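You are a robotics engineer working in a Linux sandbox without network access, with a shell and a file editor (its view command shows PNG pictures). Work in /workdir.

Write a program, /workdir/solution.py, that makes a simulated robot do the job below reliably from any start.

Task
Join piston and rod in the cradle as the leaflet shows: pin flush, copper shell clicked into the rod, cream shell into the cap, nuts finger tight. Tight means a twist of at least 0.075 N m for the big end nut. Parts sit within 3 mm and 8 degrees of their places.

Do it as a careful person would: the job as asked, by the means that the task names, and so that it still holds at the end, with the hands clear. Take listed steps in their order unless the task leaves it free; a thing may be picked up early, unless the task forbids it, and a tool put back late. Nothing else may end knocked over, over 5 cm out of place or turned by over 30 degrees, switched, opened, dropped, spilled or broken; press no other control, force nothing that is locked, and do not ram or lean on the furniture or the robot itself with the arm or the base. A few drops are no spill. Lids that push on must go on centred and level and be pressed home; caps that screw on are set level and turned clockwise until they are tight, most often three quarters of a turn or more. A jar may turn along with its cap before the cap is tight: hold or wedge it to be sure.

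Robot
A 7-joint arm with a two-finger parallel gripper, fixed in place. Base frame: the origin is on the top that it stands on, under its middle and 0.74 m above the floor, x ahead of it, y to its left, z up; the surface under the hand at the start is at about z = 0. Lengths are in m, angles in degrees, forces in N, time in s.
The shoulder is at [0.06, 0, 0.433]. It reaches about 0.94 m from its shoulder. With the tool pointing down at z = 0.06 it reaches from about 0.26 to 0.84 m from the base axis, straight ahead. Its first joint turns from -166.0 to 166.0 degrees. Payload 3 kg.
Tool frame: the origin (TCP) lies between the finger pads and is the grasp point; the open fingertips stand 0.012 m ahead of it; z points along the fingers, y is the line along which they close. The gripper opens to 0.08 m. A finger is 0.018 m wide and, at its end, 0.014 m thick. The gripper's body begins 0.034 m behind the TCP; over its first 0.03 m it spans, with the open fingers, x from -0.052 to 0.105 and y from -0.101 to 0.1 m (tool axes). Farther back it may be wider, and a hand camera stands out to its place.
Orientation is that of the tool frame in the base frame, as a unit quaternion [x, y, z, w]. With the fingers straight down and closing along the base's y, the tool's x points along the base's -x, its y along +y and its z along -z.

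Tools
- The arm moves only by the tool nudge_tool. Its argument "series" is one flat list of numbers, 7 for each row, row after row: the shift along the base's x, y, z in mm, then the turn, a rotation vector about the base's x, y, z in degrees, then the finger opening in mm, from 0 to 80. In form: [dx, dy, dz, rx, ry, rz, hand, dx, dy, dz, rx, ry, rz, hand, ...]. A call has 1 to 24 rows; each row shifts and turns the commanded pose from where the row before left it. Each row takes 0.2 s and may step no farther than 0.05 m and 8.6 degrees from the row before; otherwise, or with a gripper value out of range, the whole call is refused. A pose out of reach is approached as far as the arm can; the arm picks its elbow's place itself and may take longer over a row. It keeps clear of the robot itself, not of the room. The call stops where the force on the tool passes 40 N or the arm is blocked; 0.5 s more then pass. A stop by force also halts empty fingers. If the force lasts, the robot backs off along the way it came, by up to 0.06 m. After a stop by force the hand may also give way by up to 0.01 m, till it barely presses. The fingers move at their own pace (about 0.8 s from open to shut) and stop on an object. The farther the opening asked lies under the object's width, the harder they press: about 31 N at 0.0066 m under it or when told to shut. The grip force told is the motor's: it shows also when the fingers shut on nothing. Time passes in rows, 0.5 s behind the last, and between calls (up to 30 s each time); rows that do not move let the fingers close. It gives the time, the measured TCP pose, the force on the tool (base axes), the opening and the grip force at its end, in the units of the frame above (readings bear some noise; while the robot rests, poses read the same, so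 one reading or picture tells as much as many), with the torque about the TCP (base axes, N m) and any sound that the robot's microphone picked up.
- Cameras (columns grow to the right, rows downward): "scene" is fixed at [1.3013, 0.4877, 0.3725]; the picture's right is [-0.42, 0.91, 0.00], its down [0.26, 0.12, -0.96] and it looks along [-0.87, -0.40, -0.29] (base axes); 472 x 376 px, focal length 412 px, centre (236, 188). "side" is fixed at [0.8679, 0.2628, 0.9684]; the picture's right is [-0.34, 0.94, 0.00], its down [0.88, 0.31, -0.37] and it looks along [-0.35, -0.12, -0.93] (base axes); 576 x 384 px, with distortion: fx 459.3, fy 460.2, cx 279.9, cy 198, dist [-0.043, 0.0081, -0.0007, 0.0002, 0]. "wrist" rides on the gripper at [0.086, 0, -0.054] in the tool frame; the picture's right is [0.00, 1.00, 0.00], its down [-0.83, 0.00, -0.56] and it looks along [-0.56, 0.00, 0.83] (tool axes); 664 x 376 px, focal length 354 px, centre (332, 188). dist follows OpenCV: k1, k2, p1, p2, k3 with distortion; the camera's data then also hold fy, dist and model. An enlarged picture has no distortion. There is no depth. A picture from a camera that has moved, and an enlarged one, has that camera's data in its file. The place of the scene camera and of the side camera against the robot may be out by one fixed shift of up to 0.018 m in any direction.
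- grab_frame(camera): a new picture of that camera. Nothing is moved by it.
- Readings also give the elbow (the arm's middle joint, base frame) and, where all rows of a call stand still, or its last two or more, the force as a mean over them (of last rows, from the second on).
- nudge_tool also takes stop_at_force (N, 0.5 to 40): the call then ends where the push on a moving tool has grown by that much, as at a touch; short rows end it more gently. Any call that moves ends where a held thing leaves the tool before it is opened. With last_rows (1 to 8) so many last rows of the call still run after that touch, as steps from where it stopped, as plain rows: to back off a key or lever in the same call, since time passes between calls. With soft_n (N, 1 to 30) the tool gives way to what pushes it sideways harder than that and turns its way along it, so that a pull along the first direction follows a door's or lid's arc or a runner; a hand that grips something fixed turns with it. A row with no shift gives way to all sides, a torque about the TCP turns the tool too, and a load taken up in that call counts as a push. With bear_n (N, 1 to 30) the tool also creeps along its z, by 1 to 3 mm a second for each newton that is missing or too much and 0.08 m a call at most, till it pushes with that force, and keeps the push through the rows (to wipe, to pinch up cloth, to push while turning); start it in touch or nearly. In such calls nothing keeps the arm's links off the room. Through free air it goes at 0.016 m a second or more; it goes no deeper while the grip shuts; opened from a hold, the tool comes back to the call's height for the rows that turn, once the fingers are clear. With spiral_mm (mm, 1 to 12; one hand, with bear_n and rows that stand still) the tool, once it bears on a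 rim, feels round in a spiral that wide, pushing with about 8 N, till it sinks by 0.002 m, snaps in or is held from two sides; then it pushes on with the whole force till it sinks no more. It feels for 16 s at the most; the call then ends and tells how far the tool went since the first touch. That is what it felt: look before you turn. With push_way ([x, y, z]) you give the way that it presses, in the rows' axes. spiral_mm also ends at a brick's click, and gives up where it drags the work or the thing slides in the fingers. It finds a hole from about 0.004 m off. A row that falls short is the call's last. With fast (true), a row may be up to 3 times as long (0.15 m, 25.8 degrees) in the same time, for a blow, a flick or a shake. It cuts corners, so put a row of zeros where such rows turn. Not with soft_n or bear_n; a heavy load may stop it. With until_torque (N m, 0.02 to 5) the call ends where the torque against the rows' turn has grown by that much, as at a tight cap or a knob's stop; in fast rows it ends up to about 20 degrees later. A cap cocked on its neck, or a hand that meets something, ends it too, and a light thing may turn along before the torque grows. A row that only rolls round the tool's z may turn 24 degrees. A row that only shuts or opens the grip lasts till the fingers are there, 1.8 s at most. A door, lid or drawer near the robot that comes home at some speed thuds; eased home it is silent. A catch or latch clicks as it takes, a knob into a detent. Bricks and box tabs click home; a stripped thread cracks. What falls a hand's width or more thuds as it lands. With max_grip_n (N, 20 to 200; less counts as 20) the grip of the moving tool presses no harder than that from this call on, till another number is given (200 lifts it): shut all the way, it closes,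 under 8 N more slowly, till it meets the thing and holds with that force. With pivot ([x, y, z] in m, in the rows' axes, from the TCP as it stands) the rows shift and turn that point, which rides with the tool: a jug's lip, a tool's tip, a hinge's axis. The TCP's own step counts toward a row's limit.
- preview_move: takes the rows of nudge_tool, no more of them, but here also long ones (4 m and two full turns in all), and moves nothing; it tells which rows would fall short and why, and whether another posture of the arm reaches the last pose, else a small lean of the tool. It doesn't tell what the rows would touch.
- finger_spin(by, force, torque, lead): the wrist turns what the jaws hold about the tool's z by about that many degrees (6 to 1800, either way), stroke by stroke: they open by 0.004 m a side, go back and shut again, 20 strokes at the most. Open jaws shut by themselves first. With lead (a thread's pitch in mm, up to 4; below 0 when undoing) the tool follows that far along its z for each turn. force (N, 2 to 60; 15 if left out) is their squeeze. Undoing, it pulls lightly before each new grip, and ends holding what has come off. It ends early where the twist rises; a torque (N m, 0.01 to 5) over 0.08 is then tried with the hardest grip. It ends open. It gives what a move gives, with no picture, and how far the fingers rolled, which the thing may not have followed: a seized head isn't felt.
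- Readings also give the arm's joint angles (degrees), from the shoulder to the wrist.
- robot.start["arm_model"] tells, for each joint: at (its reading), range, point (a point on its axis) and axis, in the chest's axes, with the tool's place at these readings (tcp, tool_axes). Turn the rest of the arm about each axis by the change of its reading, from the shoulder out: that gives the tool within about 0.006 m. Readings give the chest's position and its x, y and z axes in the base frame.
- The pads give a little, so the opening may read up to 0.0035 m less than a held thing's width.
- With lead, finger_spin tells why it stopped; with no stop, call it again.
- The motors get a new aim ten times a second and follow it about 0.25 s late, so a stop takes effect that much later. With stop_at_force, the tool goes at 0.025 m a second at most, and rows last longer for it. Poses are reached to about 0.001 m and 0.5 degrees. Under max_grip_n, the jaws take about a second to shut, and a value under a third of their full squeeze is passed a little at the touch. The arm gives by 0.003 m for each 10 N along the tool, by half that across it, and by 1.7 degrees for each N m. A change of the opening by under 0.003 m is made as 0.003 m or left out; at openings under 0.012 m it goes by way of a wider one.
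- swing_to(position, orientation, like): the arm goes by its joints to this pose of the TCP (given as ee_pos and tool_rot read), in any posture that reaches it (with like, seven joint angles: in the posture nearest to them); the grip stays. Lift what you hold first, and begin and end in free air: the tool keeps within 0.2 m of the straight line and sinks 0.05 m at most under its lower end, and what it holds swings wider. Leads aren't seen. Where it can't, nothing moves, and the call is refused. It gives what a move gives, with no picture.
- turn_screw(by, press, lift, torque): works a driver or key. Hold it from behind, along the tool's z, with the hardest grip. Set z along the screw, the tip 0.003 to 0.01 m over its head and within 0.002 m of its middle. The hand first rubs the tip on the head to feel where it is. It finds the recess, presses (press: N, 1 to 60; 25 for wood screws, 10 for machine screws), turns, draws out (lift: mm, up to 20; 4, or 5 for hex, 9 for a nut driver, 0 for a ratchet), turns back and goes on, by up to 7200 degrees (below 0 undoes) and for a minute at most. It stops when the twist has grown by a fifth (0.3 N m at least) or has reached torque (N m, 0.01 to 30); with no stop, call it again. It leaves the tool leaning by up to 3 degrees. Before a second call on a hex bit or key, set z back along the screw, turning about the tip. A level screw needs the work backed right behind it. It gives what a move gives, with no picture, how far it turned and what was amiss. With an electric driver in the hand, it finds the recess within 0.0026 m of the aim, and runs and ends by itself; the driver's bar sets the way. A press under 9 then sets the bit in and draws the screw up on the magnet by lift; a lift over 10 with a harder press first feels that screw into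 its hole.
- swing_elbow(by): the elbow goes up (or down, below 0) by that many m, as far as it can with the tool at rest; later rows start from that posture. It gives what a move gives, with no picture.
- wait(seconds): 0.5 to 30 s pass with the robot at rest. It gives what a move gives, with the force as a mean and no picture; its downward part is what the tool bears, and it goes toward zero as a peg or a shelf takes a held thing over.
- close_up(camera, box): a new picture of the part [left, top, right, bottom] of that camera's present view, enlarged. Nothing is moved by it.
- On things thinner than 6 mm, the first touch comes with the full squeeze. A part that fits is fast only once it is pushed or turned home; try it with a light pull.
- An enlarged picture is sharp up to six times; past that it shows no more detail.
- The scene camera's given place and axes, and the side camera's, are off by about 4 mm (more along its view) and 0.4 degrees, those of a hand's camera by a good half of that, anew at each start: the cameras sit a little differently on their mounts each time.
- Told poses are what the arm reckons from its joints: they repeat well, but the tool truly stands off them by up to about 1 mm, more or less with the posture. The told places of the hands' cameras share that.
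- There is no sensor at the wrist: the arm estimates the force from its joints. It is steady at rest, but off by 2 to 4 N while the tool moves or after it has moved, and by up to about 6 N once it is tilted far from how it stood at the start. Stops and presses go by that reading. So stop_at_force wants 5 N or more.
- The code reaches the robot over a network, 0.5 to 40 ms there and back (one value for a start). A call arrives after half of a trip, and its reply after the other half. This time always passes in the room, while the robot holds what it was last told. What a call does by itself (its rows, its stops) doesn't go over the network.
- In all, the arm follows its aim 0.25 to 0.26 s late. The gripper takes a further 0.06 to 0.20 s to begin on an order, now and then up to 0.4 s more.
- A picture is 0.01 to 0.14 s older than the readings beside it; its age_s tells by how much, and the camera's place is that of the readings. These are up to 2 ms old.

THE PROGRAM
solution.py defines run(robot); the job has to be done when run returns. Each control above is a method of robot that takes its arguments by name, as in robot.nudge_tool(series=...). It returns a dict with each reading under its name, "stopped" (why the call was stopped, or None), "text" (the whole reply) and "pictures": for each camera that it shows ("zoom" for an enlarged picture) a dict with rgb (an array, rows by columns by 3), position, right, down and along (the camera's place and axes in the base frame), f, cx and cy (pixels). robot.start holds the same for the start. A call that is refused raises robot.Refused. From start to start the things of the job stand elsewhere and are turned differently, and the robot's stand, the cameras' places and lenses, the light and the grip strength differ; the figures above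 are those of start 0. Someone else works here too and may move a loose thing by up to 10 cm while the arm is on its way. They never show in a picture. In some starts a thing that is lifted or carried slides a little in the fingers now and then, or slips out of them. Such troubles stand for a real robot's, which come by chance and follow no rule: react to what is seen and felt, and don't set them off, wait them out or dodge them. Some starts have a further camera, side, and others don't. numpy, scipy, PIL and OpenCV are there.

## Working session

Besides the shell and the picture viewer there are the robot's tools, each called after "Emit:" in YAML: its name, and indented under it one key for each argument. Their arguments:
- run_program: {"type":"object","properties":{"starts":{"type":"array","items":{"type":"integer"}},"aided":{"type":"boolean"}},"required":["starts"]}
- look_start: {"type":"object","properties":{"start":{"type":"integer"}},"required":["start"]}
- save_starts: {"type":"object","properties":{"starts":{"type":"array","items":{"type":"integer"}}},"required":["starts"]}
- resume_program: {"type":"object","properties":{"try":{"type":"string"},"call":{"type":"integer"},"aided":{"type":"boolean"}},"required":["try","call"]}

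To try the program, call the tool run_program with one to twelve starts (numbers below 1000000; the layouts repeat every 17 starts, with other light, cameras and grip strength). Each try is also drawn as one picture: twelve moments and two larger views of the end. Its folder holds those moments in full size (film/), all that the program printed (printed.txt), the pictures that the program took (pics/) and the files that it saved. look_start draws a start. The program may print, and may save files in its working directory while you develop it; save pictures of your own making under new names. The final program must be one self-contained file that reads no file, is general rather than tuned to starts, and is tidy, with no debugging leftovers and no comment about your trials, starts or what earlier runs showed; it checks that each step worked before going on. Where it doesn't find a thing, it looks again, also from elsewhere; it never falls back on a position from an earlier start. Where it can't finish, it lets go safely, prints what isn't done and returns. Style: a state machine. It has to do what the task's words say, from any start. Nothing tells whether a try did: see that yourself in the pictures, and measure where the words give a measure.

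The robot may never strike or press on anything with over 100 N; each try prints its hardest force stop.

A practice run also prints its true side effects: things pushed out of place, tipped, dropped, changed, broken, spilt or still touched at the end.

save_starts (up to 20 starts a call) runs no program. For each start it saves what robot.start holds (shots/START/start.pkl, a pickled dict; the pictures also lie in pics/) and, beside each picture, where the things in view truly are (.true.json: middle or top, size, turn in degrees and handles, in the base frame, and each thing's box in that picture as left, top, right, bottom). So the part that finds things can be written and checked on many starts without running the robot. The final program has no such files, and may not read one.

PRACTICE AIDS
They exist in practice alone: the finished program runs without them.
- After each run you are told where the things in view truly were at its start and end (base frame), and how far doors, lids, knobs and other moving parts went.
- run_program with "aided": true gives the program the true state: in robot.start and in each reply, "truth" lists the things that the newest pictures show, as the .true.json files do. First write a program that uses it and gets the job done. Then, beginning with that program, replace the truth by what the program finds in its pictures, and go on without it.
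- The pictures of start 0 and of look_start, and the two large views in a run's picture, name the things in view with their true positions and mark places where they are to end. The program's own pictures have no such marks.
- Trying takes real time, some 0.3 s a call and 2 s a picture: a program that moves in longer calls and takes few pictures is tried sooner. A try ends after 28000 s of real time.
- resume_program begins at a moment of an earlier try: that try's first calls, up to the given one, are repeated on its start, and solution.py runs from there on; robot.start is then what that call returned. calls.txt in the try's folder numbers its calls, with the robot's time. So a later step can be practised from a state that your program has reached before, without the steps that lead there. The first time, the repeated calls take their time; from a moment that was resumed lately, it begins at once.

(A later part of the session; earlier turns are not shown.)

```bash
cd /workdir; cat src/d_arm.py; cat dev/harness.py dev/r_shove.py
```

```text
# --------------------------------------------------------------------------------------- arm

class Setback(Exception):
    """A step did not work out and has to be looked at again."""


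class Unreachable(Setback):
    """The arm has no clear way to a pose."""


class Stuck(Setback):
    """A part does not go into its place."""


class Lost(Setback):
    """A part is not where it was thought to be."""

    def __init__(self, part, how):
        super().__init__(f'the {part.name} {how}')
        self.part = part


class Kinematics:
    """The arm's geometry, for choosing postures before it moves."""
    READY = np.radians([0, 10, 0, 125, 0, 55, -45])
    SWEEP = np.array([1, 1, 1, 1, 0.7, 0.7, 0.3])       # how much room each joint's turn takes

    def __init__(self, start):
        model, chest = start['arm_model'], np.array(start['chest position'])
        self.rest, self.limits = np.radians(model['at']), np.radians(model['range'])
        self.points, self.axes = np.array(model['point']) + chest, unit(np.array(model['axis']))
        self.tool = pose(np.array(model['tcp']) + chest,
                         Rotation.from_matrix(np.transpose(model['tool_axes'])).as_matrix())
        self.limits = self.limits + np.radians([3, -3])
        self.limits[1, 0] = np.radians(-60)
        self.limits[2] = np.radians([-75, 75])
        self.limits[3, 0] = np.radians(38)
        elbow, wrist = self.points[3], self.points[5]
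        along = unit(wrist - elbow)
        across = unit(self.axes[5] - along * (along @ self.axes[5]))
        forearm = pose(wrist, np.c_[np.cross(across, along), across, along])
        self.forearm = Boxes([[-55, 55, -60, 125, -200, 50], [-65, 65, -65, 65, -400, -200]]).at(forearm)

    def chain(self, q):
        """The motion of each link away from the rest posture, for an array of postures."""
        links, T = [], np.eye(4)
        for angles, axis, point in zip((q - self.rest).T, self.axes, self.points):
            K = np.cross(np.eye(3), axis)
            joint = np.tile(np.eye(4), (len(q), 1, 1))
            joint[:, :3, :3] += np.sin(angles)[:, None, None] * K + (1 - np.cos(angles))[:, None, None] * K @ K
            joint[:, :3, 3] = point - joint[:, :3, :3] @ point
            T = T @ joint
            links.append(T)
        return np.stack(links, 1)

    def tools(self, q):
        return self.chain(np.asarray(q))[:, -1] @ self.tool

    def strain(self, q):
        """How awkward postures are: near a limit, with the elbow aside or the wrist straight."""
        room = np.degrees(np.minimum(q - self.limits[:, 0], self.limits[:, 1] - q))
        return (2 * np.exp(-room / [10, 10, 10, 5, 10, 10, 12]).sum(1) + 0.5 * q[:, 2] ** 2 + 0.05 * q[:, 4] ** 2
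                + np.exp(-(q[:, 5] + np.radians(10)).clip(0) / 0.3))

    def solve(self, targets, q, ease=0.15):
        """Postures that reach the targets, starting from q, and which of them do."""
        targets, q = np.reshape(targets, (-1, 4, 4)), np.array(q, float).reshape(-1, 7)
        for round_ in range(45):
            links = self.chain(q)
            tool = links[:, -1] @ self.tool
            spin = Rotation.from_matrix(targets[:, :3, :3] @ tool[:, :3, :3].transpose(0, 2, 1)).as_rotvec()
            error = np.c_[targets[:, :3, 3] - tool[:, :3, 3], 0.3 * spin]
            axes = (links[..., :3, :3] @ self.axes[..., None])[..., 0]
            points = (links[..., :3, :3] @ self.points[..., None])[..., 0] + links[..., :3, 3]
            J = np.concatenate([np.cross(axes, tool[:, None, :3, 3] - points), 0.3 * axes], 2)
            relief = np.zeros_like(q)
            if round_ < 35:
                base = self.strain(q)
                relief = ease * np.transpose([(base - self.strain(q + 1e-3 * e)) / 1e-3 for e in np.eye(7)])
                relief = relief.clip(-0.2, 0.2)
            rest = error - (relief[:, None] @ J)[:, 0]
            step = relief + (J @ np.linalg.solve(J.transpose(0, 2, 1) @ J + 3e-4 * np.eye(6), rest[..., None]))[..., 0]
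            q = np.clip(q + step / np.maximum(np.abs(step).max(1, keepdims=True) / 0.4, 1), *self.limits.T)
        return q, np.linalg.norm(error, axis=1) < 1 * MM

    def postures(self, targets, obstacles):
        """The least awkward clear posture for each target, and its strain (infinite if there is none)."""
        targets = np.reshape(targets, (-1, 4, 4))
        wrists = np.radians([(0, -150), (0, 30), (90, -120), (-90, -120), (90, 0), (-90, 60)])
        seeds = np.tile(self.READY, (len(targets), len(wrists), 1))
        seeds[..., 0] = np.arctan2(targets[:, 1, 3], targets[:, 0, 3] - self.points[0, 0])[:, None]
        seeds[..., [4, 6]] = wrists
        q, reached = self.solve(np.repeat(targets, len(wrists), 0), seeds)
        reached[reached] = self.clear(q[reached], obstacles, 10)
        strain = np.where(reached, self.strain(q), np.inf).reshape(len(targets), -1)
        best = np.arange(len(targets)), strain.argmin(1)
        return q.reshape(seeds.shape)[best], strain[best]

    def ways_out(self, q):
        """A posture, and others that draw its tool back, lift it or take it farther from the shoulder."""
        tool = self.tools([q])[0]
        outward = unit((tool[:3, 3] - self.points[0]) * [1, 1, 0])
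        targets = [moved(tool @ shift(z=-back), (up * EZ + out * outward) * MM)
                   for back, up, out in product((0, 50), (0, 50, 100, 160, 230, 320), (0, 80, 160, -80))][1:]
        postures, reached = self.solve(targets, [q] * len(targets), ease=0.03)
        raised = [q - np.radians([0, shoulder, 0, elbow, 0, 0, 0])
                  for shoulder, elbow in product((10, 25, 45), (0, 15, 35))]
        return np.vstack([q, postures[reached], np.clip(raised, *self.limits.T)])

    def clear(self, q, obstacles, margin=0):
        """Whether the forearm keeps off the obstacles and the hand off the forearm."""
        if not len(q):
            return np.zeros(0, bool)
        links = self.chain(q)
        hand = np.linalg.inv(links[:, 4]) @ links[:, 6] @ self.tool
        return (self.forearm.gap(links[:, 4], obstacles) > margin) & (HAND.gap(hand, self.forearm) > margin)


class Arm:
    """The robot's moves and pictures, in poses."""

    def __init__(self, robot):
        self.robot = robot
        self.kinematics = Kinematics(robot.start)
        self.lens = robot.start['pictures']['wrist']
        self.correction = np.eye(4)
        self.grip = 80.0
        self.snapped = False    # whether a snap has been heard
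        self.read(robot.start)
        self.aim = self.pose

    def read(self, reply):
        self.reply = reply
        self.pose = pose(reply['ee_pos'], Rotation.from_quat(reply['tool_rot']).as_matrix())
        self.q = np.radians(reply['joint angles'])
        self.opening = reply['opening'] / MM
        self.force = np.array(reply['force'])
        self.snapped |= any(line.startswith('heard') and 'snap' in line for line in reply['text'].splitlines())
        return reply

    def call(self, name, **arguments):
        try:
            return self.read(getattr(self.robot, name)(**arguments))
        except self.robot.Refused as refusal:
            raise Unreachable(f'{name} was refused: {refusal}')

    def go(self, *targets, step=20, slack=6, **options):
        """Move straight through the targets, by step mm a row; returns whether nothing stopped the arm."""
        rows, corners = [], [self.aim, *targets]
        for last, target in zip(corners, targets):
            way = (target[:3, 3] - last[:3, 3]) / MM
            spin = Rotation.from_matrix(target[:3, :3] @ last[:3, :3].T).as_rotvec(degrees=True)
            count = int(max(np.linalg.norm(way) / step, np.linalg.norm(spin) / 6)) + 1
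            rows += [[*way / count, *spin / count, self.grip]] * count
        for first in range(0, len(rows), 24):
            self.call('nudge_tool', series=np.ravel(rows[first:first + 24]).tolist(), **options)
            if self.reply['stopped']:
                break
        arrived = not self.reply['stopped'] and apart(self.pose, targets[-1])[0] < slack
        self.aim = targets[-1] if arrived else self.pose
        if len(targets) == 1 and 'line' in (self.reply['stopped'] or ''):
            along = unit(way + 1e-9)
            self.aim = moved(corners[0], along * (along @ (self.pose - corners[0])[:3, 3]))
        return arrived

    def glide(self, *targets, **options):
        """Move straight through what should be free air."""
        arrived = self.go(*targets, **options)
        if not self.reply['stopped'] and apart(self.pose, targets[-1])[0] > 0.9:
            self.aim = self.pose
            arrived = self.go(targets[-1], **options)
        if not arrived:
            raise Setback(f'the arm was held up: {self.reply["stopped"]}')

    def press(self, target, force):
        """Touch what lies on the way to a target and push it straight down, until it snaps or bears the force."""
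        unloaded = self.force
        self.go(target, step=2, stop_at_force=5)
        for _ in range(16):
            load = self.force - unloaded
            if self.snapped or load[2] > force:
                break
            if not self.go(moved(self.aim, np.r_[0.15 * load[:2], -2] * MM), slack=30):
                break

    def set_grip(self, opening, **options):
        self.grip = float(np.clip(opening, 0, 80))
        self.call('nudge_tool', series=[0, 0, 0, 0, 0, 0, self.grip], **options)

    def swing(self, target, q):
        self.call('swing_to', position=target[:3, 3].tolist(), like=np.degrees(q).tolist(),
                  orientation=Rotation.from_matrix(target[:3, :3]).as_quat().tolist())
        arrived = not self.reply['stopped'] and apart(self.pose, target)[0] < 6
        self.aim = target if arrived else self.pose
        if not arrived:
            raise Setback(f'the arm was held up: {self.reply["stopped"]}')

    def route(self, goal, obstacles, load, rise):
        """The postures along a short clear way to a goal posture: out, across at least rise m higher, and in again."""
        arm = self.kinematics
        body = HAND + WRIST + fingers(self.opening) + load
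        ends = arm.tools([self.q, goal])
        end_gaps = body.gaps(ends, obstacles)
        slopes = np.where(end_gaps < -5, 0.6, 0.1)
        exits, entries = arm.ways_out(self.q), arm.ways_out(goal)
        stops = np.vstack([exits, entries])

        @cache
        def clear(first, second, margin):
            way = np.linspace(stops[first], stops[second], int(np.abs(stops[first] - stops[second]).max() / 0.04) + 2)
            tools = arm.tools(way)
            travelled = np.linalg.norm(tools[:, None, :3, 3] - ends[:, :3, 3], axis=2) / MM
            needed = np.minimum(end_gaps - 1 + slopes * travelled[..., None], margin).min(1)
            between = way[travelled.min(1) > 15]
            return (body.gaps(tools, obstacles) > needed).all() and arm.clear(between, obstacles).all()

        def leg(first, second):
            return np.linspace(first, second, int(np.ceil(np.abs((second - first) * arm.SWEEP).max() / 0.8)) + 1)[1:]

        lengths = np.linalg.norm((stops[:, None] - stops) * arm.SWEEP, axis=2)
        heights = arm.tools(stops)[:, 2, 3]
        ways = [(0, out, back, len(exits)) for out in range(len(exits)) for back in range(len(exits), len(stops))
                if min(heights[[out, back]] - ends[:, 2, 3]) > rise]
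        ways.sort(key=lambda way: lengths[way[:-1], way[1:]].sum())
        for margin, patience in (25, 40), (10, 40), (4, 300):
            begun = (way for way in ways if clear(*way[:2], margin) and clear(*way[2:], margin))
            for way in islice(begun, patience):
                if clear(*way[1:3], margin):
                    return [q for a, b in zip(way, way[1:]) for q in leg(stops[a], stops[b])][:-1]
        raise Unreachable('there is no clear way for the arm')

    def travel(self, target, goal, obstacles, load=Boxes()):
        """Take the tool and its load to a pose and posture without touching anything, if need be by a higher way."""
        for rise in (-1, 0.09, 0.2):
            with suppress(Unreachable):
                for q in self.route(goal, obstacles, load, rise):
                    self.swing(self.kinematics.tools([q])[0], q)
                return self.swing(target, goal)
        raise Unreachable('the arm finds no way to its goal')

    def travel_to_best(self, targets, costs, obstacles):
        """Go to the cheapest of some poses that the arm can reach."""
        targets = np.array(targets)
        room = (HAND + WRIST + fingers(self.opening)).gap(targets, obstacles)
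        costs = np.where(room > 12, costs + 3 * np.exp(-room / 15), np.inf)
        short = np.argsort(costs)[:min(np.isfinite(costs).sum(), 200)]
        if len(short):
            q, strain = self.kinematics.postures(targets[short], obstacles)
            total = costs[short] + strain + 0.25 * np.abs((q - self.q) * [1, 1, 1, 1, 1, 1, 0.5]).sum(1)
            for k in np.argsort(total)[:min(np.isfinite(total).sum(), 5)]:
                with suppress(Unreachable):
                    return self.travel(targets[short[k]], q[k], obstacles)
        raise Unreachable('the arm cannot get to a place to look from')

    @property
    def mount(self):
        return MOUNT @ self.correction

    def drift(self, view):
        """How far the tool's told place lies from where a fitted view puts it."""
        return (self.pose - view.pose @ inverse(self.mount))[:3, 3]

    def enlarged(self, box):
        return self.robot.close_up(camera='wrist', box=[int(edge) for edge in box])['pictures']['zoom']

    def view(self, picture):
        view = View(picture, self.correction)
        view.tool = self.pose
        view.hand = fingers(self.opening).grown(0.4).at(inverse(self.mount))
        return view

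    def picture(self, middle=None, radius=0.0):
        """A view of the hand camera, enlarged on a sphere if one is given."""
        lens, size = self.lens, np.array(self.lens['rgb'].shape[1::-1])
        if middle is not None:
            local = apply(inverse(self.pose @ self.mount), middle)
            half = size / 2 * max(2 * lens['f'] * radius / max(local[2], 0.02) / size[1], 1 / 6)
            if half[0] < 0.45 * size[0]:
                centre = [lens['cx'], lens['cy']] + lens['f'] * local[:2] / max(local[2], 0.02)
                centre = np.clip(centre, half, size - half)
                return self.view(self.enlarged(np.round(np.r_[centre - half, centre + half])))
        return self.view(self.robot.grab_frame(camera='wrist')['pictures']['wrist'])

    def mosaic(self):
        """The camera's whole view, put together from its four enlarged quarters."""
        height, width = np.array(self.lens['rgb'].shape[:2]) // 2
        tiles = [[self.enlarged([x, y, x + width, y + height]) for x in (0, width)] for y in (0, height)]
        halves = [stitch(*[np.swapaxes(tile['rgb'], 0, 1) for tile in row]).swapaxes(0, 1) for row in tiles]
        return self.view({**tiles[0][0], 'rgb': stitch(*halves)})

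    def camera_at(self, target, distance, heading, dip):
        """The tool's pose that points the camera at a target, along a heading and downward by dip degrees."""
        camera = pose(target) @ turn(z=heading) @ turn(y=90 + dip) @ turn(z=90) @ shift(z=-distance)
        return camera @ inverse(self.mount)


# ======================= dev harness
import pickle, time, os, sys, traceback
from PIL import Image
np.set_printoptions(precision=2, suppress=True, linewidth=200)
BASE_CALLS = 0
class Proxy:
    def __init__(self, robot, n):
        self._r, self.n, self.start, self.Refused = robot, n, robot.start, robot.Refused
        self.truth = {}
    def __getattr__(self, name):
        def f(**a):
            self.n += 1
            t = time.time()
            r = getattr(self._r, name)(**a)
            if name not in ('close_up', 'grab_frame'):
                ser = np.reshape(a['series'], (-1, 7)) if 'series' in a else None
                opts = {k: v for k, v in a.items() if k not in ('series', 'position', 'orientation', 'like')}
                std = ('clock', 'ee_pos', 'tool_rot', 'force', 'wrist_torque', 'opening', 'grasp_force', 'joint', 'elbow', 'chest', 'truth', 'mean force', 'stops so far')
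                extra = [l for l in r['text'].splitlines() if not l.startswith(std) and l != r['stopped']]
                if VERBOSE and name != 'swing_to' or extra or r['stopped']:
                    print(f' #{self.n} {name}', '' if ser is None else f'{ser[:, :6].sum(0)} g{ser[-1, 6]:.0f}', opts or '',
                      np.array(r['ee_pos']) * 1000, 'F', r['force'], 'T', r['wrist_torque'], f"o{r['opening']*1000:.1f}/{r['grasp_force']}",
                      np.round(r['joint angles']).astype(int).tolist() if name == 'swing_to' else '', (r['stopped'] or '').replace('the force on the tool changed by as much as was asked; the commanded pose now lies on the row', 'FORCE')[:200], extra or '')
            return r
        return f
VERBOSE = False
def draw(view, things):
    im = np.uint8(np.clip(np.exp(view.tone) - 20, 0, 255))
    for k, (shape, T) in enumerate(things):
        pts, _ = view.visible(shape, T, things[:k] + things[k + 1:], count=500)
        for x, y in view.project(apply(T, pts)):
            im[int(round(y)), int(round(x))] = (255, 0, 255) if k else (0, 255, 0)
    return im
_picture = Arm.picture
def picture(self, *a, **k):
    v = _picture(self, *a, **k); v.n = self.robot.n; return v
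Arm.picture = picture
def overlay(self, part, views, T):
    for v in views:
        Image.fromarray(draw(v, [(part.shape, T)] + self.bench.scenery(part))).save(f'ov_{v.n:04d}.jpg', quality=90)
_track = Sight.track
def track(self, part, views, *a, **k):
    f = _track(self, part, views, *a, **k)
    d = inverse(part.pose) @ f.pose
    print(f'  track {part.name} {[v.n for v in views]} {f.agreement:.2f}/{f.evidence:.0f} moved', (apply(d, part.shape.middle) - part.shape.middle) / MM, Rotation.from_matrix(d[:3, :3]).as_rotvec(degrees=True), 'sway', (views[-1].pose - views[-1].nominal)[:3, 3] / MM)
    overlay(self, part, views, f.pose)
    return f
Sight.track = track
_measure = Sight.measure
def measure(self, part):
    before = part.middle
    try: views = _measure(self, part)
    except Setback as e:
        print('  measure failed', e, self.arm.robot.n, apply(inverse(self.bench.cradle), before) / MM); raise
    o = self.bench.scenery(part)
    print(f'  measure {part.name} {[v.n for v in views]} {agreement(part.shape, part.pose, views, o):.2f}/{evidence(part.shape, part.pose, views, o):.0f}', apply(inverse(self.bench.cradle), part.middle) / MM, 'up', part.pose[2, :3], 'moved', (part.middle - before) / MM)
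    overlay(self, part, views, part.pose)
    return views
Sight.measure = measure
_fit_cradle = Sight.fit_cradle
def fit_cradle(self, T):
    f = _fit_cradle(self, T); print('  cradle', self.arm.robot.n, round(f.agreement, 2), f.pose[:3, 3] / MM, round(self.heading(f.pose), 1)); return f
Sight.fit_cradle = fit_cradle
def save(job):
    a = job.arm
    pickle.dump(dict(start={k: v for k, v in a.robot.start.items() if k != 'truth'}, corr=a.correction, aim=a.aim, grip=a.grip, cradle=job.bench.cradle, board=job.bench.board,
        parts=[(p.pose, p.fitted) for p in job.bench.parts], solids=[p.shape.solids if len(p.shape.solids) != len(q.shape.solids) else None for p, q in zip(job.bench.parts, Bench().parts)]), open(f'state_{a.robot.n}.pkl', 'wb'))
    print('== saved', a.robot.n, 't', a.reply['clock'], 'real', round(time.time() - T0), 'cpu', round(time.process_time()))
T0 = time.time()
def begin(robot, cls, path=None):
    if not path:
        return cls(Proxy(robot, 0))
    st = pickle.load(open('/workdir/runs/' + path, 'rb'))
    p = Proxy(robot, int(path.split('_')[-1][:-4])); now = p.start; p.start = st['start']
    job = cls(p); job.arm.read(now); job.arm.correction, job.arm.aim, job.arm.grip, job.bench.fixture.pose = st['corr'], st['aim'], st['grip'], st['cradle']
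    for part, (T, f) in zip(job.bench.parts, st['parts']): part.pose, part.fitted = T, f
    for part, s in zip(job.bench.parts, st['solids']):
        if s: part.shape = Shape(s)
    job.oriented = True; job.bench.board = st.get('board', st['cradle'])
    for part in job.bench.parts: part.engaged = part.fitted
    return job
def from_truth(job, things):
    b = job.bench; nuts = list(b.nuts)
    names = {'slipper piston': b.piston, 'forged rod': b.rod, 'big end cap': b.cap, 'copper rod shell': b.copper, 'cream cap shell': b.cream, 'bright piston pin': b.pin}
    h = job.sight.heading(b.cradle)
    for t in things:
        p = nuts.pop() if t['name'] == 'big end nut' else names.get(t['name'])
        if not p: continue
        R = turn(z=t['yaw']) @ p.rests[0]
        if p is b.rod: R = turn(z=h + (t['yaw'] - h - 83 + 90) % 180 - 90) @ ON_FACE
        if p is b.pin: R = turn(z=h)
        p.pose = pose(t['centre']) @ R @ pose(-p.shape.middle)
class Dev(Job):
    def choose(self):
        if getattr(self, 'saved', None) != self.arm.robot.n: save(self)
        self.saved = self.arm.robot.n
        return super().choose()
    def fetch(self):
        p = self.plan
        print('plan', type(self.task).__name__, self.task.part.name, f'cost {p.cost:.1f} w{p.grasp.width} skew {p.grasp.skew} tilt {tilt_of(p.tools[0]):.0f} > {tilt_of(p.tools[1]):.0f}', np.degrees(p.pick_posture).round(), np.degrees(p.place_posture).round())
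        return super().fetch()
    def recover(self):
        if self.rounds['setbacks'] >= MAX_SETBACKS: return self.leave
        return super().recover()
MAX_SETBACKS = 8
def run(robot):
    try: begin(robot, Dev).run()
    except Exception: print(traceback.format_exc(), show=True)
def why(job, tools, opening, touched, without=()):
    b = job.bench
    obs = dict(table=TABLE.at(b.cradle), board=BOARD.at(b.cradle), stand=STAND, **{n: B.at(b.cradle) for n, B in dict(rails=RAILS, chocks=CHOCKS, fixture=FIXTURE, bolts=BOLTS, leaflet=LEAFLET).items()}, **{p.name: p.shape.boxes.at(p.pose) for p in b.known(*without)})
    for T in tools:
        out = [(bn, n, round(float(g), 1)) for bn, body in dict(hand=HAND, wrist=WRIST, fingers=fingers(opening)).items() for n, B in obs.items()
               if (g := body.gap(T, B)[0]) < 2.5 and not (bn == 'fingers' and (n in [p.name for p in touched] or n in ('table', 'board') and g > -1.5))]
        print('   ', out, job.arm.kinematics.postures(T, b.obstacles(*without))[1])
import builtins
_log = []
def print(*a, show=False):
    open('log.txt', 'a').write(' '.join(map(str, a)) + '\n')
    if show or str(a[0]).startswith(('Setback', 'Not fitted', 'Piston and', 'In doubt')): builtins.print(*a)
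_redness = redness
def redness(v, T):
    r = _redness(v, T); print('  redness', round(float(r), 2)); return r

def wrap(cls, name, after):
    old = getattr(cls, name)
    def new(self, *a, **k):
        r = old(self, *a, **k); after(self, r, *a, **k); return r
    setattr(cls, name, new)
wrap(Arm, 'press', lambda s, r, target, force: print('press', (s.pose - target)[:3, 3] / MM, s.force, s.snapped))
wrap(Hand, 'push', lambda s, r, *p, **k: print('push', s.part.name, round(r, 2), round(apart(s.part.pose, p[-1])[1], 1)))
wrap(Step, 'inspect', lambda s, r, *a: print('inspect', s.part.name, *r))
wrap(RunNut, 'spin', lambda s, r, by: print('spin', round(by), (inverse(s.seats()[0]) @ s.arm.pose)[:3, 3] / MM, round(s.roll(s.arm.pose)), round(np.degrees(s.arm.q[6]))))
wrap(RunNut, 'locate', lambda s, r: print('nut at', (inverse(s.seats()[0]) @ s.part.pose)[:3, 3] / MM, round(s.roll(s.part.pose), 1)))
_fit = Sight.fit
def fit(self, part, views, *a, **k):
    f = _fit(self, part, views, *a, **k)
    if part is self.bench.fixture and self.bench.board is not None and len(views) == 1:
        print('  cradle fit', views[0].n, f'{f.agreement:.2f}/{f.evidence:.0f}', np.array(apart(self.bench.cradle, f.pose))); overlay(self, part, views, f.pose)
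    return f
Sight.fit = fit
wrap(Bench, 'move_cradle', lambda s, r, T: print('cradle moved to', T[:3, 3] / MM, round(np.degrees(np.arctan2(T[1, 0], T[0, 0])), 2)))

class Shove(Dev):
    done = set()
    def choose(self):
        n = len(self.undone())
        if n in (7, 4) and n not in self.done and not self.bench.missing():
            self.done.add(n)
            self.shove(14 if n == 7 else 9)
        return super().choose()
    def shove(self, mm):
        b, arm = self.bench, self.arm
        paths = []
        for side in (0, 90, -90):
            for x in (-40, -20, 20, 40):
                for roll in (90, -90, 0, 180):
                    T = b.cradle @ turn(z=side) @ shift(x, -98, 27) @ turn(z=roll) @ turn(y=180)
                    paths.append([moved(T, EZ * 0.05), T])
        up, low = self.hand.reach(paths, 0, 0, [b.piston])
        arm.glide(low)
        x, y, _ = apply(inverse(b.cradle), low[:3, 3])
        way = -b.cradle[:3, :3] @ (np.array([np.sign(x), 0, 0]) if abs(x) > abs(y) else np.array([0, np.sign(y), 0]))
        arm.go(moved(low, way * (mm + 7) * MM), step=3, slack=30)
        print('shoved', arm.force, arm.reply['stopped'], show=True)
        arm.go(low); arm.go(up); arm.set_grip(60)
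def run(robot):
    try: begin(robot, Shove).run()
    except Exception: print(traceback.format_exc(), show=True)
```

```bash
cd /workdir; cat src/f_sight.py src/e_bench.py
```

```text
# ------------------------------------------------------------------------------------- sight

@dataclass
class Fit:
    evidence: float
    agreement: float
    pose: np.ndarray


class Sight:
    """Finds and measures things with the hand camera."""

    def __init__(self, arm, bench):
        self.arm, self.bench = arm, bench

    def heading(self, T):
        return np.degrees(np.arctan2(T[1, 0], T[0, 0]))

    def look_down(self, target):
        """Point the camera at a place from so high up that nothing on the table is in the way."""
        bearing = np.degrees(np.arctan2(target[1], target[0]))
        unknown = STAND + Boxes([[-1000, 1000, -1000, 1000, -100, 290]])
        tools = [self.arm.camera_at(target, 520, bearing, dip) for dip in (65, 75, 85)]
        self.arm.travel_to_best(tools, [1, 0, 0], unknown)

    def fit_cradle(self, T):
        """Fit the cradle to an enlarged picture, near a pose or one of its quarter turns."""
        view = self.arm.picture(apply(T, CRADLE.middle), 0.14)
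        guesses = [match(CRADLE, [T @ turn(z=quarter + a) for a in range(-8, 9)], view, 25, 1.5)[0]
                   for quarter in range(0, 360, 90)]
        fits = [self.fit(self.bench.fixture, [view], T, spread([5, 5, 3], [0.3, 0.3, 2]), 2, sway=0) for T in guesses]
        return max(fits, key=lambda fit: fit.agreement)

    def find_cradle(self):
        """Look down from high up, bearing by bearing, until the cradle shows."""
        arm = self.arm
        arm.glide(moved(arm.pose, EZ * max(0.38 - arm.pose[2, 3], 0)), step=40)
        ahead = np.degrees(np.arctan2(arm.pose[1, 3], arm.pose[0, 3]))
        for reach, bearing in product((0.5, 0.68), sorted(range(-80, 121, 40), key=lambda b: abs(b - ahead))):
            with suppress(Unreachable):
                self.look_down(apply(turn(z=bearing), reach * EX))
                view = arm.picture()
                guesses = [[pose(spot) @ turn(z=a) for a in range(0, 360, 4)] for spot in green_spots(view)]
                rough = [self.fit_cradle(match(CRADLE, turns, view, 70, 3)[0]) for turns in guesses]
                for T in (fit.pose for fit in rough if fit.agreement > 0.5):
                    self.look_down(T[:3, 3])
                    seen = self.fit_cradle(T)
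                    if seen.agreement > 0.75:
                        place = pose(seen.pose[:3, 3] * [1, 1, 0]) @ turn(z=self.heading(seen.pose))
                        self.bench.fixture.pose = self.bench.board = place
                        return
        raise Setback('the cradle is nowhere to be seen')

    def calibrate(self):
        """Measure the cradle from several sides, and with it how the camera sits on the hand."""
        arm, bench = self.arm, self.bench
        target, views = apply(bench.cradle, [0, 0.01, 0.05]), []
        ways = list(product((230, 280), range(0, 360, 20), (45, 60, 75)))
        for k in range(4):
            tools = [arm.camera_at(target, *way) for way in ways]
            costs = [way[0] / 100 + sum(4 * np.exp(-apart(T, view.tool)[1] / 40) for view in views)
                     for way, T in zip(ways, tools)]
            arm.travel_to_best(tools, costs, bench.obstacles())
            views.append(arm.picture(target, 0.11))
        arm.set_grip(30)
        tips = arm.picture(apply(arm.pose, [0.005, 0, 0.003]), 0.02), fingertips(arm.opening)
        arm.set_grip(80)
        arm.correction, bench.fixture.pose = calibrate(bench.cradle, views, *tips)
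        if agreement(CRADLE, bench.cradle, views) < 0.65 or agreement(tips[1], np.eye(4), tips[:1]) < 0.35:
            arm.correction = np.eye(4)
            raise Setback('the pictures of the cradle do not agree')
        bench.board = bench.cradle

    def stand_back(self, x, y, heading=0, dip=90):
        """Take the camera high over a place given in the board's frame."""
        arm, bench = self.arm, self.bench
        ways = list(product((290, 330, 380), (0, 180, 30, -30, 150, 210, 90, 270), range(dip, dip - 31, -10)))
        target, ahead = apply(bench.board, [x * MM, y * MM, 0]), self.heading(bench.board) + heading
        tools = [arm.camera_at(target, far, ahead + a, down) for far, a, down in ways]
        costs = [far / 30 + 4 * abs(np.sin(np.radians(a))) + (dip - down) / 8 for far, a, down in ways]
        arm.travel_to_best(tools, costs, bench.obstacles())

    def unexplained(self, view):
        """Which edges of a picture lie where parts can be, and belong to nothing that is known."""
        bench, pixels = self.bench, np.argwhere(view.edges)[:, ::-1]
        points = view.on_plane(pixels, bench.ground(view.on_plane(pixels, 0.01))[:, None] + 4 * MM)
        lines = LABEL.at(bench.cradle) + BOARD_EDGES.at(bench.board)
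        known = (bench.things() + lines + view.hand.grown(2).at(view.pose)).grown(3)
        x, y, _ = apply(inverse(bench.board), points).T / MM
        return (abs(x) < 590) & (-232 < y) & (y < 160) & ~known.block(view.eye, points)

    def candidates(self, part, view, guesses, radius, count):
        """The likeliest unlike poses of a part, within radius mm of the guesses."""
        shape, others, unlike = part.shape, self.bench.scenery(part), []
        for T in match(shape, guesses, view, radius, max(1, shape.radius / MM / 20))[:200]:
            if len(unlike) < count and all(apart(T @ twin, other)[1] > 20 for other in unlike for twin in part.twins):
                unlike.append(T)
        poses = [match(shape, T @ wobbles(shape), view, 4, 0.8)[0] for T in unlike]
        poses = [refine(shape, T, [view], spread(4, 6), (1.5, 1, 0.7, 0.4), others, sway=0) for T in poses]
        return sorted(poses, key=lambda T: -evidence(shape, T, [view], others))

    def look(self, middle, radius, ways, costs, earlier=()):
        """A picture of a sphere from one of the ways (distance, heading, dip), unlike the earlier views."""
        tools = [self.arm.camera_at(middle, *way) for way in ways]
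        eyes = (tools @ self.arm.mount)[:, :3, 3]
        for view in earlier:
            costs = costs + 6 * np.exp(-(angle(eyes - middle, view.eye - middle) / 40) ** 2)
        self.arm.travel_to_best(tools, costs, self.bench.obstacles())
        return self.arm.picture(middle, radius)

    def look_at(self, part, earlier=()):
        """A picture of a loose part from where least hides it."""
        near = max(135, 2.3 * part.shape.radius / MM + 30)
        ways = list(product((near, near + 50, near + 120, near + 180), range(0, 360, 20), (40, 56, 72)))
        things = self.bench.supports() + self.bench.things(part)
        points = apply(part.pose, part.shape.corners[::7]) + EZ * 2 * MM
        eyes = [(self.arm.camera_at(part.middle, *way) @ self.arm.mount)[:3, 3] for way in ways]
        costs = np.array([8 * things.block(eye, points).mean() + way[0] / 60 + abs(way[2] - 52) / 50
                          for way, eye in zip(ways, eyes)])
        return self.look(part.middle, part.shape.radius * 1.1 + 0.012, ways, costs, earlier)

    def fit(self, part, views, guess, doubt, reach=1.5, hosts=(), **options):
        """Refine a guess at a part's pose, with its hosts as anchors; returns the evidence, agreement and pose."""
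        others, anchors = self.bench.scenery(part, *hosts), [(host.shape, host.pose) for host in hosts]
        reaches = [r for r in (2, 1.5, 1, 0.7, 0.4, 0.25) if r <= reach]
        T = refine(part.shape, guess, views, doubt, reaches, others, anchors, **options)
        scene = part.shape, T, views, others + anchors
        return Fit(evidence(*scene), agreement(*scene), T)

    def track(self, part, views, strays, radius, doubt, reach=1.5, **options):
        """Fit a part where it should be or, if the pictures clearly say so, in one of the stray poses."""
        fits = [self.fit(part, views, match(part.shape, strays, view, radius, 0.5, level=False)[0], doubt, 1, **options)
                for view in views]
        stray = max(fits, key=lambda fit: fit.evidence)
        expected = self.fit(part, views, part.pose, doubt, reach, **options)
        return stray if stray.evidence > expected.evidence + 0.15 * abs(expected.evidence) + 5 else expected

    def measure(self, part):
        """Measure a loose part from two sides; returns the views."""
        shape, others, fits = part.shape, self.bench.scenery(part), []
        views = [self.look_at(part)]
        guesses = np.concatenate([part.pose @ wobbles(shape), self.bench.lying(part, part.middle, anyhow=True)])
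        for T in self.candidates(part, views[0], guesses, 15, 4):
            if agreement(shape, T, [views[0]], others) > 0.5 or evidence(shape, T, [views[0]], others) > 60:
                if len(views) == 1:
                    part.pose = T
                    views.append(self.look_at(part, views))
                ray = unit(apply(T, shape.middle) - views[0].eye) * MM
                depths = [moved(T, ray * k) for k in np.arange(-20, 20, 0.5)]
                for guess in match(shape, depths, views[1], 1, 0.45)[:3:2]:
                    fits.append(self.fit(part, views, guess, spread(2, 4), 1))
        best = max(fits, key=lambda fit: fit.evidence, default=None)
        part.pose = best.pose if best and best.agreement > 0.55 and best.evidence > 120 else None
        if part.pose is None or part.middle[2] < self.bench.ground(part.middle) + 3 * MM:
            raise Lost(part, 'is not where it seemed to be')
        if shape is SHELL and (max(redness(view, part.pose) for view in views) > 0.5) != (part is self.bench.copper):
            raise Lost(part, 'was taken for the other shell')
        part.pose = self.bench.settled(part)
        return views

    def examine(self, part, ways, doubt, strays, hosts):
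        """Fit a part in the cradle to two pictures, taken from some of the distances, headings and dips."""
        ways, views = np.array(list(product(*ways))) + [0, self.heading(self.bench.cradle), 0], []
        for _ in range(2):
            views.append(self.look(part.middle, part.shape.radius + 0.012, ways, ways[:, 0] / 60, views))
        return self.track(part, views, part.pose @ np.array(strays), 2.5 * doubt[:3].min() / MM + 1, doubt, hosts=hosts)

    def follow_cradle(self):
        """Look whether the cradle has been moved; what sits in it has then moved along."""
        fixture, old, level = self.bench.fixture, self.bench.cradle, spread([3, 3, 0.01], [0.01, 0.01, 2])
        ways = np.array(list(product((330, 400), range(0, 360, 20), (60, 75))))
        view = self.look(fixture.middle, 0.19, ways, ways[:, 0] / 60)
        guess = match(CRADLE, [old @ turn(z=a) for a in range(-40, 41, 2)], view, 110, 2)[0]
        seen = max((self.fit(fixture, [view], T, level, 2, sway=0) for T in (old, guess)), key=lambda fit: fit.evidence)
        if seen.agreement > 0.6 and max(apart(old, seen.pose)) > 2.5:
            self.bench.move_cradle(seen.pose)
            closer = self.examine(fixture, [(230, 280), range(0, 360, 20), (45, 60)], level, [np.eye(4)], ())
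            self.bench.move_cradle(closer.pose)

    def sightings(self, part, views):
        """Where a part may lie, going by some overviews: the likeliest places first, and tilted poses last."""
        shape, tried = part.shape, []
        spots = [(busy, view, view.on_plane(pixel, 0.025)) for view in views
                 for pixel, busy in zip(*busy_spots(view, self.unexplained(view), shape.radius, 4))]
        spots.sort(key=lambda spot: -spot[0])
        for anyhow, count in ((False, 12), (True, 6)):
            found = [(self.candidates(part, view, self.bench.lying(part, spot, anyhow),
                                      max(0.7 * shape.radius / MM, 14), 1 + 2 * anyhow)[0], [view])
                     for busy, view, spot in spots[:count] if busy > 0.2 * spots[0][0]]
            for T, where in sorted(found, key=lambda pair: -evidence(shape, *pair)):
                middle = apply(T, shape.middle)
                if agreement(shape, T, where) > 0.58 and all(np.linalg.norm(middle - p) > 0.015 for p in tried):
                    tried.append(middle)
                    yield T

    def search(self, part, views):
        """Look closely wherever some overviews seem to show a part; returns whether it was there."""
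        for part.pose in self.sightings(part, views):
            try:
                self.measure(part)
                return True
            except Setback:
                part.pose = None
        return False

    def survey(self):
        """Look the bench over, from ever other places; returns whether all missing parts were found."""
        bench = self.bench
        for first, y, heading, dip in [(-260, -40, 0, 90), (-200, -20, 0, 90), (-320, 20, 90, 65), (-260, -90, 30, 70)]:
            views = []
            for x in range(first, 431, 125):
                with suppress(Unreachable):
                    self.stand_back(x, y, heading, dip)
                    views.append(self.arm.mosaic())
            if all(self.search(part, views) for part in bench.missing()):
                return True
        return False


# ------------------------------------------------------------------------------------- bench

@dataclass(eq=False)
class Grasp:
    tool: np.ndarray            # the tool's pose in the part's frame
    width: float                # mm between the pads
    cost: float
    skew: tuple = (0, 0, 0)     # the turn by which the pads stand off square until they shut

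    @property
    def taking(self):
        return self.tool @ turn(*self.skew)

    @property
    def opening(self):
        slant = np.radians(abs(self.skew[2]))
        return min(self.width / np.cos(slant) + 18 * np.tan(slant) + 10, 80)


def fan(centre, width, depths, cost=0.0, angles=range(0, 360, 4)):
    """Grasps that close along the y of a frame in a part, from all round and with the camera on either side.

    The tool stays back from the frame's origin by one of the depths; the first ones are the best.
    """
    return [Grasp(centre @ turn(y=180 + a) @ shift(z=-back) @ turn(z=roll), width, cost + 0.4 * rank)
            for a in angles for rank, back in enumerate(depths) for roll in (0, 180)]


ALONG_BORE = turn(z=90)
UPRIGHT, UPSIDE_DOWN, ON_FACE, ON_FLANK = np.eye(4), turn(y=180), turn(y=90), turn(x=90)
HALF_TURNS = [np.eye(4), turn(z=180)]


@dataclass(eq=False)
class Part:
    name: str
    shape: Shape
    rests: list             # the ways that it can lie, beginning with the one that it is fitted from
    twins: list             # turns that leave it looking the same
    grasps: list            # grasps by which it can be fitted
    other_grasps: list      # grasps that only serve to lay it down differently
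    pose: np.ndarray = None
    engaged: bool = False   # whether it has been left in its place, to be driven home or checked
    fitted: bool = False

    @property
    def middle(self):
        return apply(self.pose, self.shape.middle)


def shell(name):
    by_faces = [grasp for a in range(-75, 76, 15) for grasp in
                fan(turn(x=a) @ shift(z=-21.5) @ ALONG_BORE, 19.6, [5, 9, 12], 0.5, range(-60, 61, 10))]
    return Part(name, SHELL, [UPRIGHT, ON_FACE, UPSIDE_DOWN], HALF_TURNS,
                fan(shift(z=-21.5) @ ALONG_BORE, 19.6, [13.2], angles=[0]),
                by_faces + fan(shift(z=-2), 43, [0, 4, 7, 12, 16], angles=range(0, 360, 6)))


def nut(name):
    flats = [turn(z=a) for a in range(0, 180, 60)]
    return Part(name, NUT, [UPRIGHT, ON_FLANK], [turn(y=a) @ turn(z=b) for a in (0, 180) for b in range(0, 360, 60)],
                [grasp for T in flats for grasp in fan(T, 13, [13.5], angles=[0, 180])],
                [grasp for T in flats for grasp in fan(T, 13, [7, 9.5, 12]) + fan(T @ ALONG_BORE, 15, [7, 9.5], 0.5)
                 + fan(T @ ALONG_BORE, 15, [12], 1.3, [*range(-60, 61, 4), *range(120, 241, 4)])]
                + fan(ON_FLANK, NUT_HEIGHT, [7, 9.5, 12], 0.5, range(0, 360, 10)))


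class Bench:
    """What is known about the cradle and the parts."""

    def __init__(self):
        self.fixture = Part('cradle', CRADLE, [], [], [], [])
        self.board = None       # the frame of the board and the table: the cradle's, as it was first found
        self.piston = Part('piston', PISTON, [UPRIGHT, ON_FLANK, UPSIDE_DOWN], HALF_TURNS,
                           fan(shift(z=PIN_HEIGHT) @ ALONG_BORE, 54, [3, 6]), fan(shift(z=32), 62, [0, 5], 0.5))
        self.rod = Part('rod', ROD, [ON_FACE, turn(x=103)], HALF_TURNS,
                        fan(shift(z=60), 25.8, [5]) + fan(shift(z=62) @ ALONG_BORE, 13, [5], 2),
                        fan(shift(z=96), 73, [5], 1) + fan(shift(z=40), 22.5, [5], 1.5))
        self.pin = Part('pin', PIN, [UPRIGHT, ON_FACE], [turn(z=a) @ turn(x=b) for a in (0, 180) for b in (0, -10, 10)],
                        [grasp for x in (-24, 24) for grasp in fan(shift(x=x), 16, [6, 7.5], angles=range(-44, 45, 4))],
                        [grasp for x in (0, -22, 22) for grasp in fan(shift(x=x), 16, [6, 7.5], abs(x) / 22)])
        self.copper, self.cream = shell('copper shell'), shell('cream shell')
        self.cap = Part('cap', CAP, [UPSIDE_DOWN, ON_FACE, UPRIGHT], HALF_TURNS,
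                        fan(shift(z=9.8), 74.8, [5, 7]),
                        fan(shift(z=22) @ ALONG_BORE, 20, [3, 7], 0.5)
                        + [grasp for y in (-29, 29) for closing, width in [(ALONG_BORE, 20), (ON_FLANK, CAP_HEIGHT)]
                           for grasp in fan(shift(y=y, z=9.8) @ closing, width, [4, 8], 1, range(0, 360, 8))])
        self.nuts = [nut('first nut'), nut('second nut')]
        self.parts = [self.piston, self.rod, self.cap, self.pin, self.copper, self.cream, *self.nuts]   # large first

    @property
    def cradle(self):
        return self.fixture.pose

    def known(self, *without):
        return [part for part in self.parts if part.pose is not None and part not in without]

    def missing(self):
        return [part for part in self.parts if part.pose is None and not part.fitted]

    @contextmanager
    def supposing(self, places):
        """The bench as it would be with some parts in other places."""
        before = {part: part.pose for part in places}
        for part, place in places.items():
            part.pose = place
        try:
            yield
        finally:
            for part, place in before.items():
                part.pose = place

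    def move_cradle(self, place):
        motion = place @ inverse(self.cradle)
        for part in [self.fixture, *(part for part in self.known() if part.engaged or part.fitted)]:
            part.pose = motion @ part.pose

    def supports(self):
        return (TABLE + BOARD).at(self.board)

    def things(self, *without):
        """The boxes of all that is known to stand on the table and the board."""
        furniture = STAND + (RAILS + LEAFLET).at(self.board) + (FIXTURE + BOLTS).at(self.cradle)
        return sum((part.shape.boxes.at(part.pose) for part in self.known(*without)), furniture)

    def obstacles(self, *without):
        """All that the arm has to keep off, with the room that missing parts might take."""
        return self.supports() + self.things(*without) + (CLUTTER if self.missing() else CHOCKS).at(self.board)

    def scenery(self, *without):
        """The shapes that may hide a part from the camera."""
        return [(part.shape, part.pose) for part in [self.fixture, *self.known()] if part not in without]

    def ground(self, points):
        """The height of the table, the board or the cradle's plate under some points."""
        def within(frame, half):
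            return (np.abs(apply(inverse(frame), points)[..., :2]) < np.array(half) * MM).all(-1)

        under = [within(self.cradle, (80, 80)), within(self.board @ shift(y=-20), (310, 150))]
        return self.board[2, 3] + np.select(under, [PLATE_TOP, BOARD_TOP]) * MM

    def rested(self, shape, T):
        """One or more poses, raised or lowered until the shape touches what is under it."""
        corners = shape.hull @ np.swapaxes(T[..., :3, :3], -1, -2) + T[..., None, :3, 3]
        T = T.copy()
        T[..., 2, 3] += (self.ground(corners) - corners[..., 2]).max(-1)
        return T

    def lying(self, part, spot, anyhow=False):
        """The poses in which a part may lie at a spot: in one of its rests or, if asked for, tilted as well."""
        ups = None if anyhow else [rest[2, :3] for rest in part.rests]
        return self.rested(part.shape, pose(spot) @ attitudes(part.shape, ups))

    def free_spots(self, part, count=6):
        """Roomy places on the board within easy reach, each with its cost."""
        grid = product(range(-260, 261, 20), range(-130, 71, 20))
        spots = np.array([self.board @ shift(x, y, BOARD_TOP) for x, y in grid])
        things, size = self.things(part), part.shape.radius / MM
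        low, high = (Boxes([[-1, 1, -1, 1, z, z + 50]]).gap(spots, things) for z in (1, 100))
        reach = np.hypot(spots[:, 0, 3] - 0.06, spots[:, 1, 3])
        costs = (4 * np.exp((size - low) / 20) + 6 * np.exp(-high / 80) + ((reach - 0.48) / 0.15) ** 2
                 + 2 * np.linalg.norm(spots[:, :3, 3] - part.middle, axis=1) + np.where(low > size + 3, 0, np.inf))
        chosen = []
        while len(chosen) < count and np.isfinite(costs.min()):
            chosen.append((costs.min(), spots[costs.argmin(), :3, 3]))
            costs[np.linalg.norm(spots[:, :3, 3] - chosen[-1][1], axis=1) < 0.07] = np.inf
        return chosen

    def settled(self, part):
        """The part's pose without what a picture cannot tell: a round part's roll and a flat one's slight tilt."""
        T, up = part.pose, part.pose[2, :3]
        if part.shape is PIN:
            return T @ turn(x=np.degrees(np.arctan2(-up[1], up[2])))
        if part.shape is SHELL and abs(up[0]) < 0.1:
            rests = [unit(up * [0, 1, 1])]
        else:
            rests = [(rest @ twin)[2, :3] for rest in part.rests for twin in part.twins]
        nearest = min(rests, key=lambda rest: angle(rest, up))
        if angle(nearest, up) > 3:
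            return T
        about = pose(part.shape.middle)
        return T @ about @ aligning(nearest, up) @ inverse(about)
```

```bash
cd /workdir; grep -n -E "StandRod|push rod|Setback|inspect (rod|piston)" runs/035_start517/log.txt | head -50; echo; for d in runs/03[015]_start*; do echo -n "$d: "; grep -E "plan StandRod" $d/log.txt | sed -E 's/.*w([0-9.]+).*tilt (-?[0-9]+) > (-?[0-9]+).*/w\1 t\3/' | tr '\n' ' '; echo -n " pushes: "; grep -E "^push rod" $d/log.txt | awk '{printf "%s ", int($3)}'; echo; done
```

```text
27:inspect piston [ 0.08 -0.25  0.5 ] [-0.11  0.11 -0.1 ]
31:plan StandRod rod cost 4.1 w25.8 skew (0, 0, 0) tilt -10 > 80 [ -23.   31.   23.  154.  -77.   19. -150.] [ 40.  60.  -0.  75.  -6. 125.  -8.]
36:push rod 23.73 0.1
39:push rod 24.0 0.1
42:push rod 23.71 0.1
45:push rod 23.91 0.2
48:push rod 23.59 0.2
51:push rod 23.92 0.2
54:push rod 23.94 0.1
57:push rod 23.6 0.2
60:push rod 23.61 0.2
63:push rod 23.54 0.2
66:push rod 23.49 0.2
69:push rod 23.44 0.1
72:push rod 23.96 0.1
75:push rod 23.95 0.1
78:push rod 23.97 0.2
81:push rod 23.77 0.2
84:push rod 23.5 0.3
87:push rod 23.46 0.1
90:push rod 23.66 0.2
93:push rod 24.21 0.2
94:Setback: the rod does not go in.
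95:push rod 0.54 0.4
100:inspect piston [ 0.16 -0.19  0.5 ] [-0.09  0.03 -0.06]
103:plan StandRod rod cost 6.2 w25.8 skew (0, 0, 0) tilt 14 > -76 [-17.  30.  21. 153. -66.  22.  23.] [  26.   59.   18.   79.  -14.  122. -178.]
107:push rod 0.4 0.4
108:push rod 1.16 0.3
110:inspect rod [ 0.32  0.39 -0.5 ] [-0.1   0.13  0.07]
295:inspect piston [-0.   -0.43  0.37] [-0.04 -0.02 -1.11]
297:inspect rod [-0.44 -0.21 -0.51] [-0.5   0.2  -1.15]

runs/030_start408: w25.8 t80 w25.8 t80 w25.8 t80  pushes: 
runs/030_start412: w25.8 t80  pushes: 
runs/030_start414: w25.8 t80  pushes: 
runs/030_start415: w25.8 t80  pushes: 
runs/030_start416: w25.8 t80  pushes: 
runs/030_start418: w25.8 t76  pushes: 
runs/030_start421: w25.8 t88  pushes: 
runs/030_start424: w25.8 t80  pushes: 
runs/031_start510: w25.8 t80  pushes: 24 0 0 
runs/031_start511: w25.8 t76  pushes: 0 0 
runs/031_start513: w25.8 t80  pushes: 23 0 0 
runs/031_start515: w25.8 t80 w25.8 t92  pushes: 23 24 23 24 24 24 23 23 0 0 0 
runs/031_start518: w25.8 t80  pushes: 0 0 
runs/031_start519: w25.8 t80  pushes: 0 0 
runs/031_start523: w25.8 t88 w25.8 t76 w13 t85 w25.8 t-76  pushes: 3 1 1 23 23 24 24 24 24 24 23 0 25 0 0 
runs/031_start524: w25.8 t80  pushes: 0 0 
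runs/035_start514: w25.8 t80  pushes: 24 24 0 0 
runs/035_start516: w25.8 t80  pushes: 24 0 0 
runs/035_start517: w25.8 t80 w25.8 t-76  pushes: 23 24 23 23 23 23 23 23 23 23 23 23 23 23 23 23 23 23 23 24 0 0 1 
runs/035_start521: w25.8 t76  pushes: 0 0 
runs/035_start540: w25.8 t88  pushes: 0 0 
```

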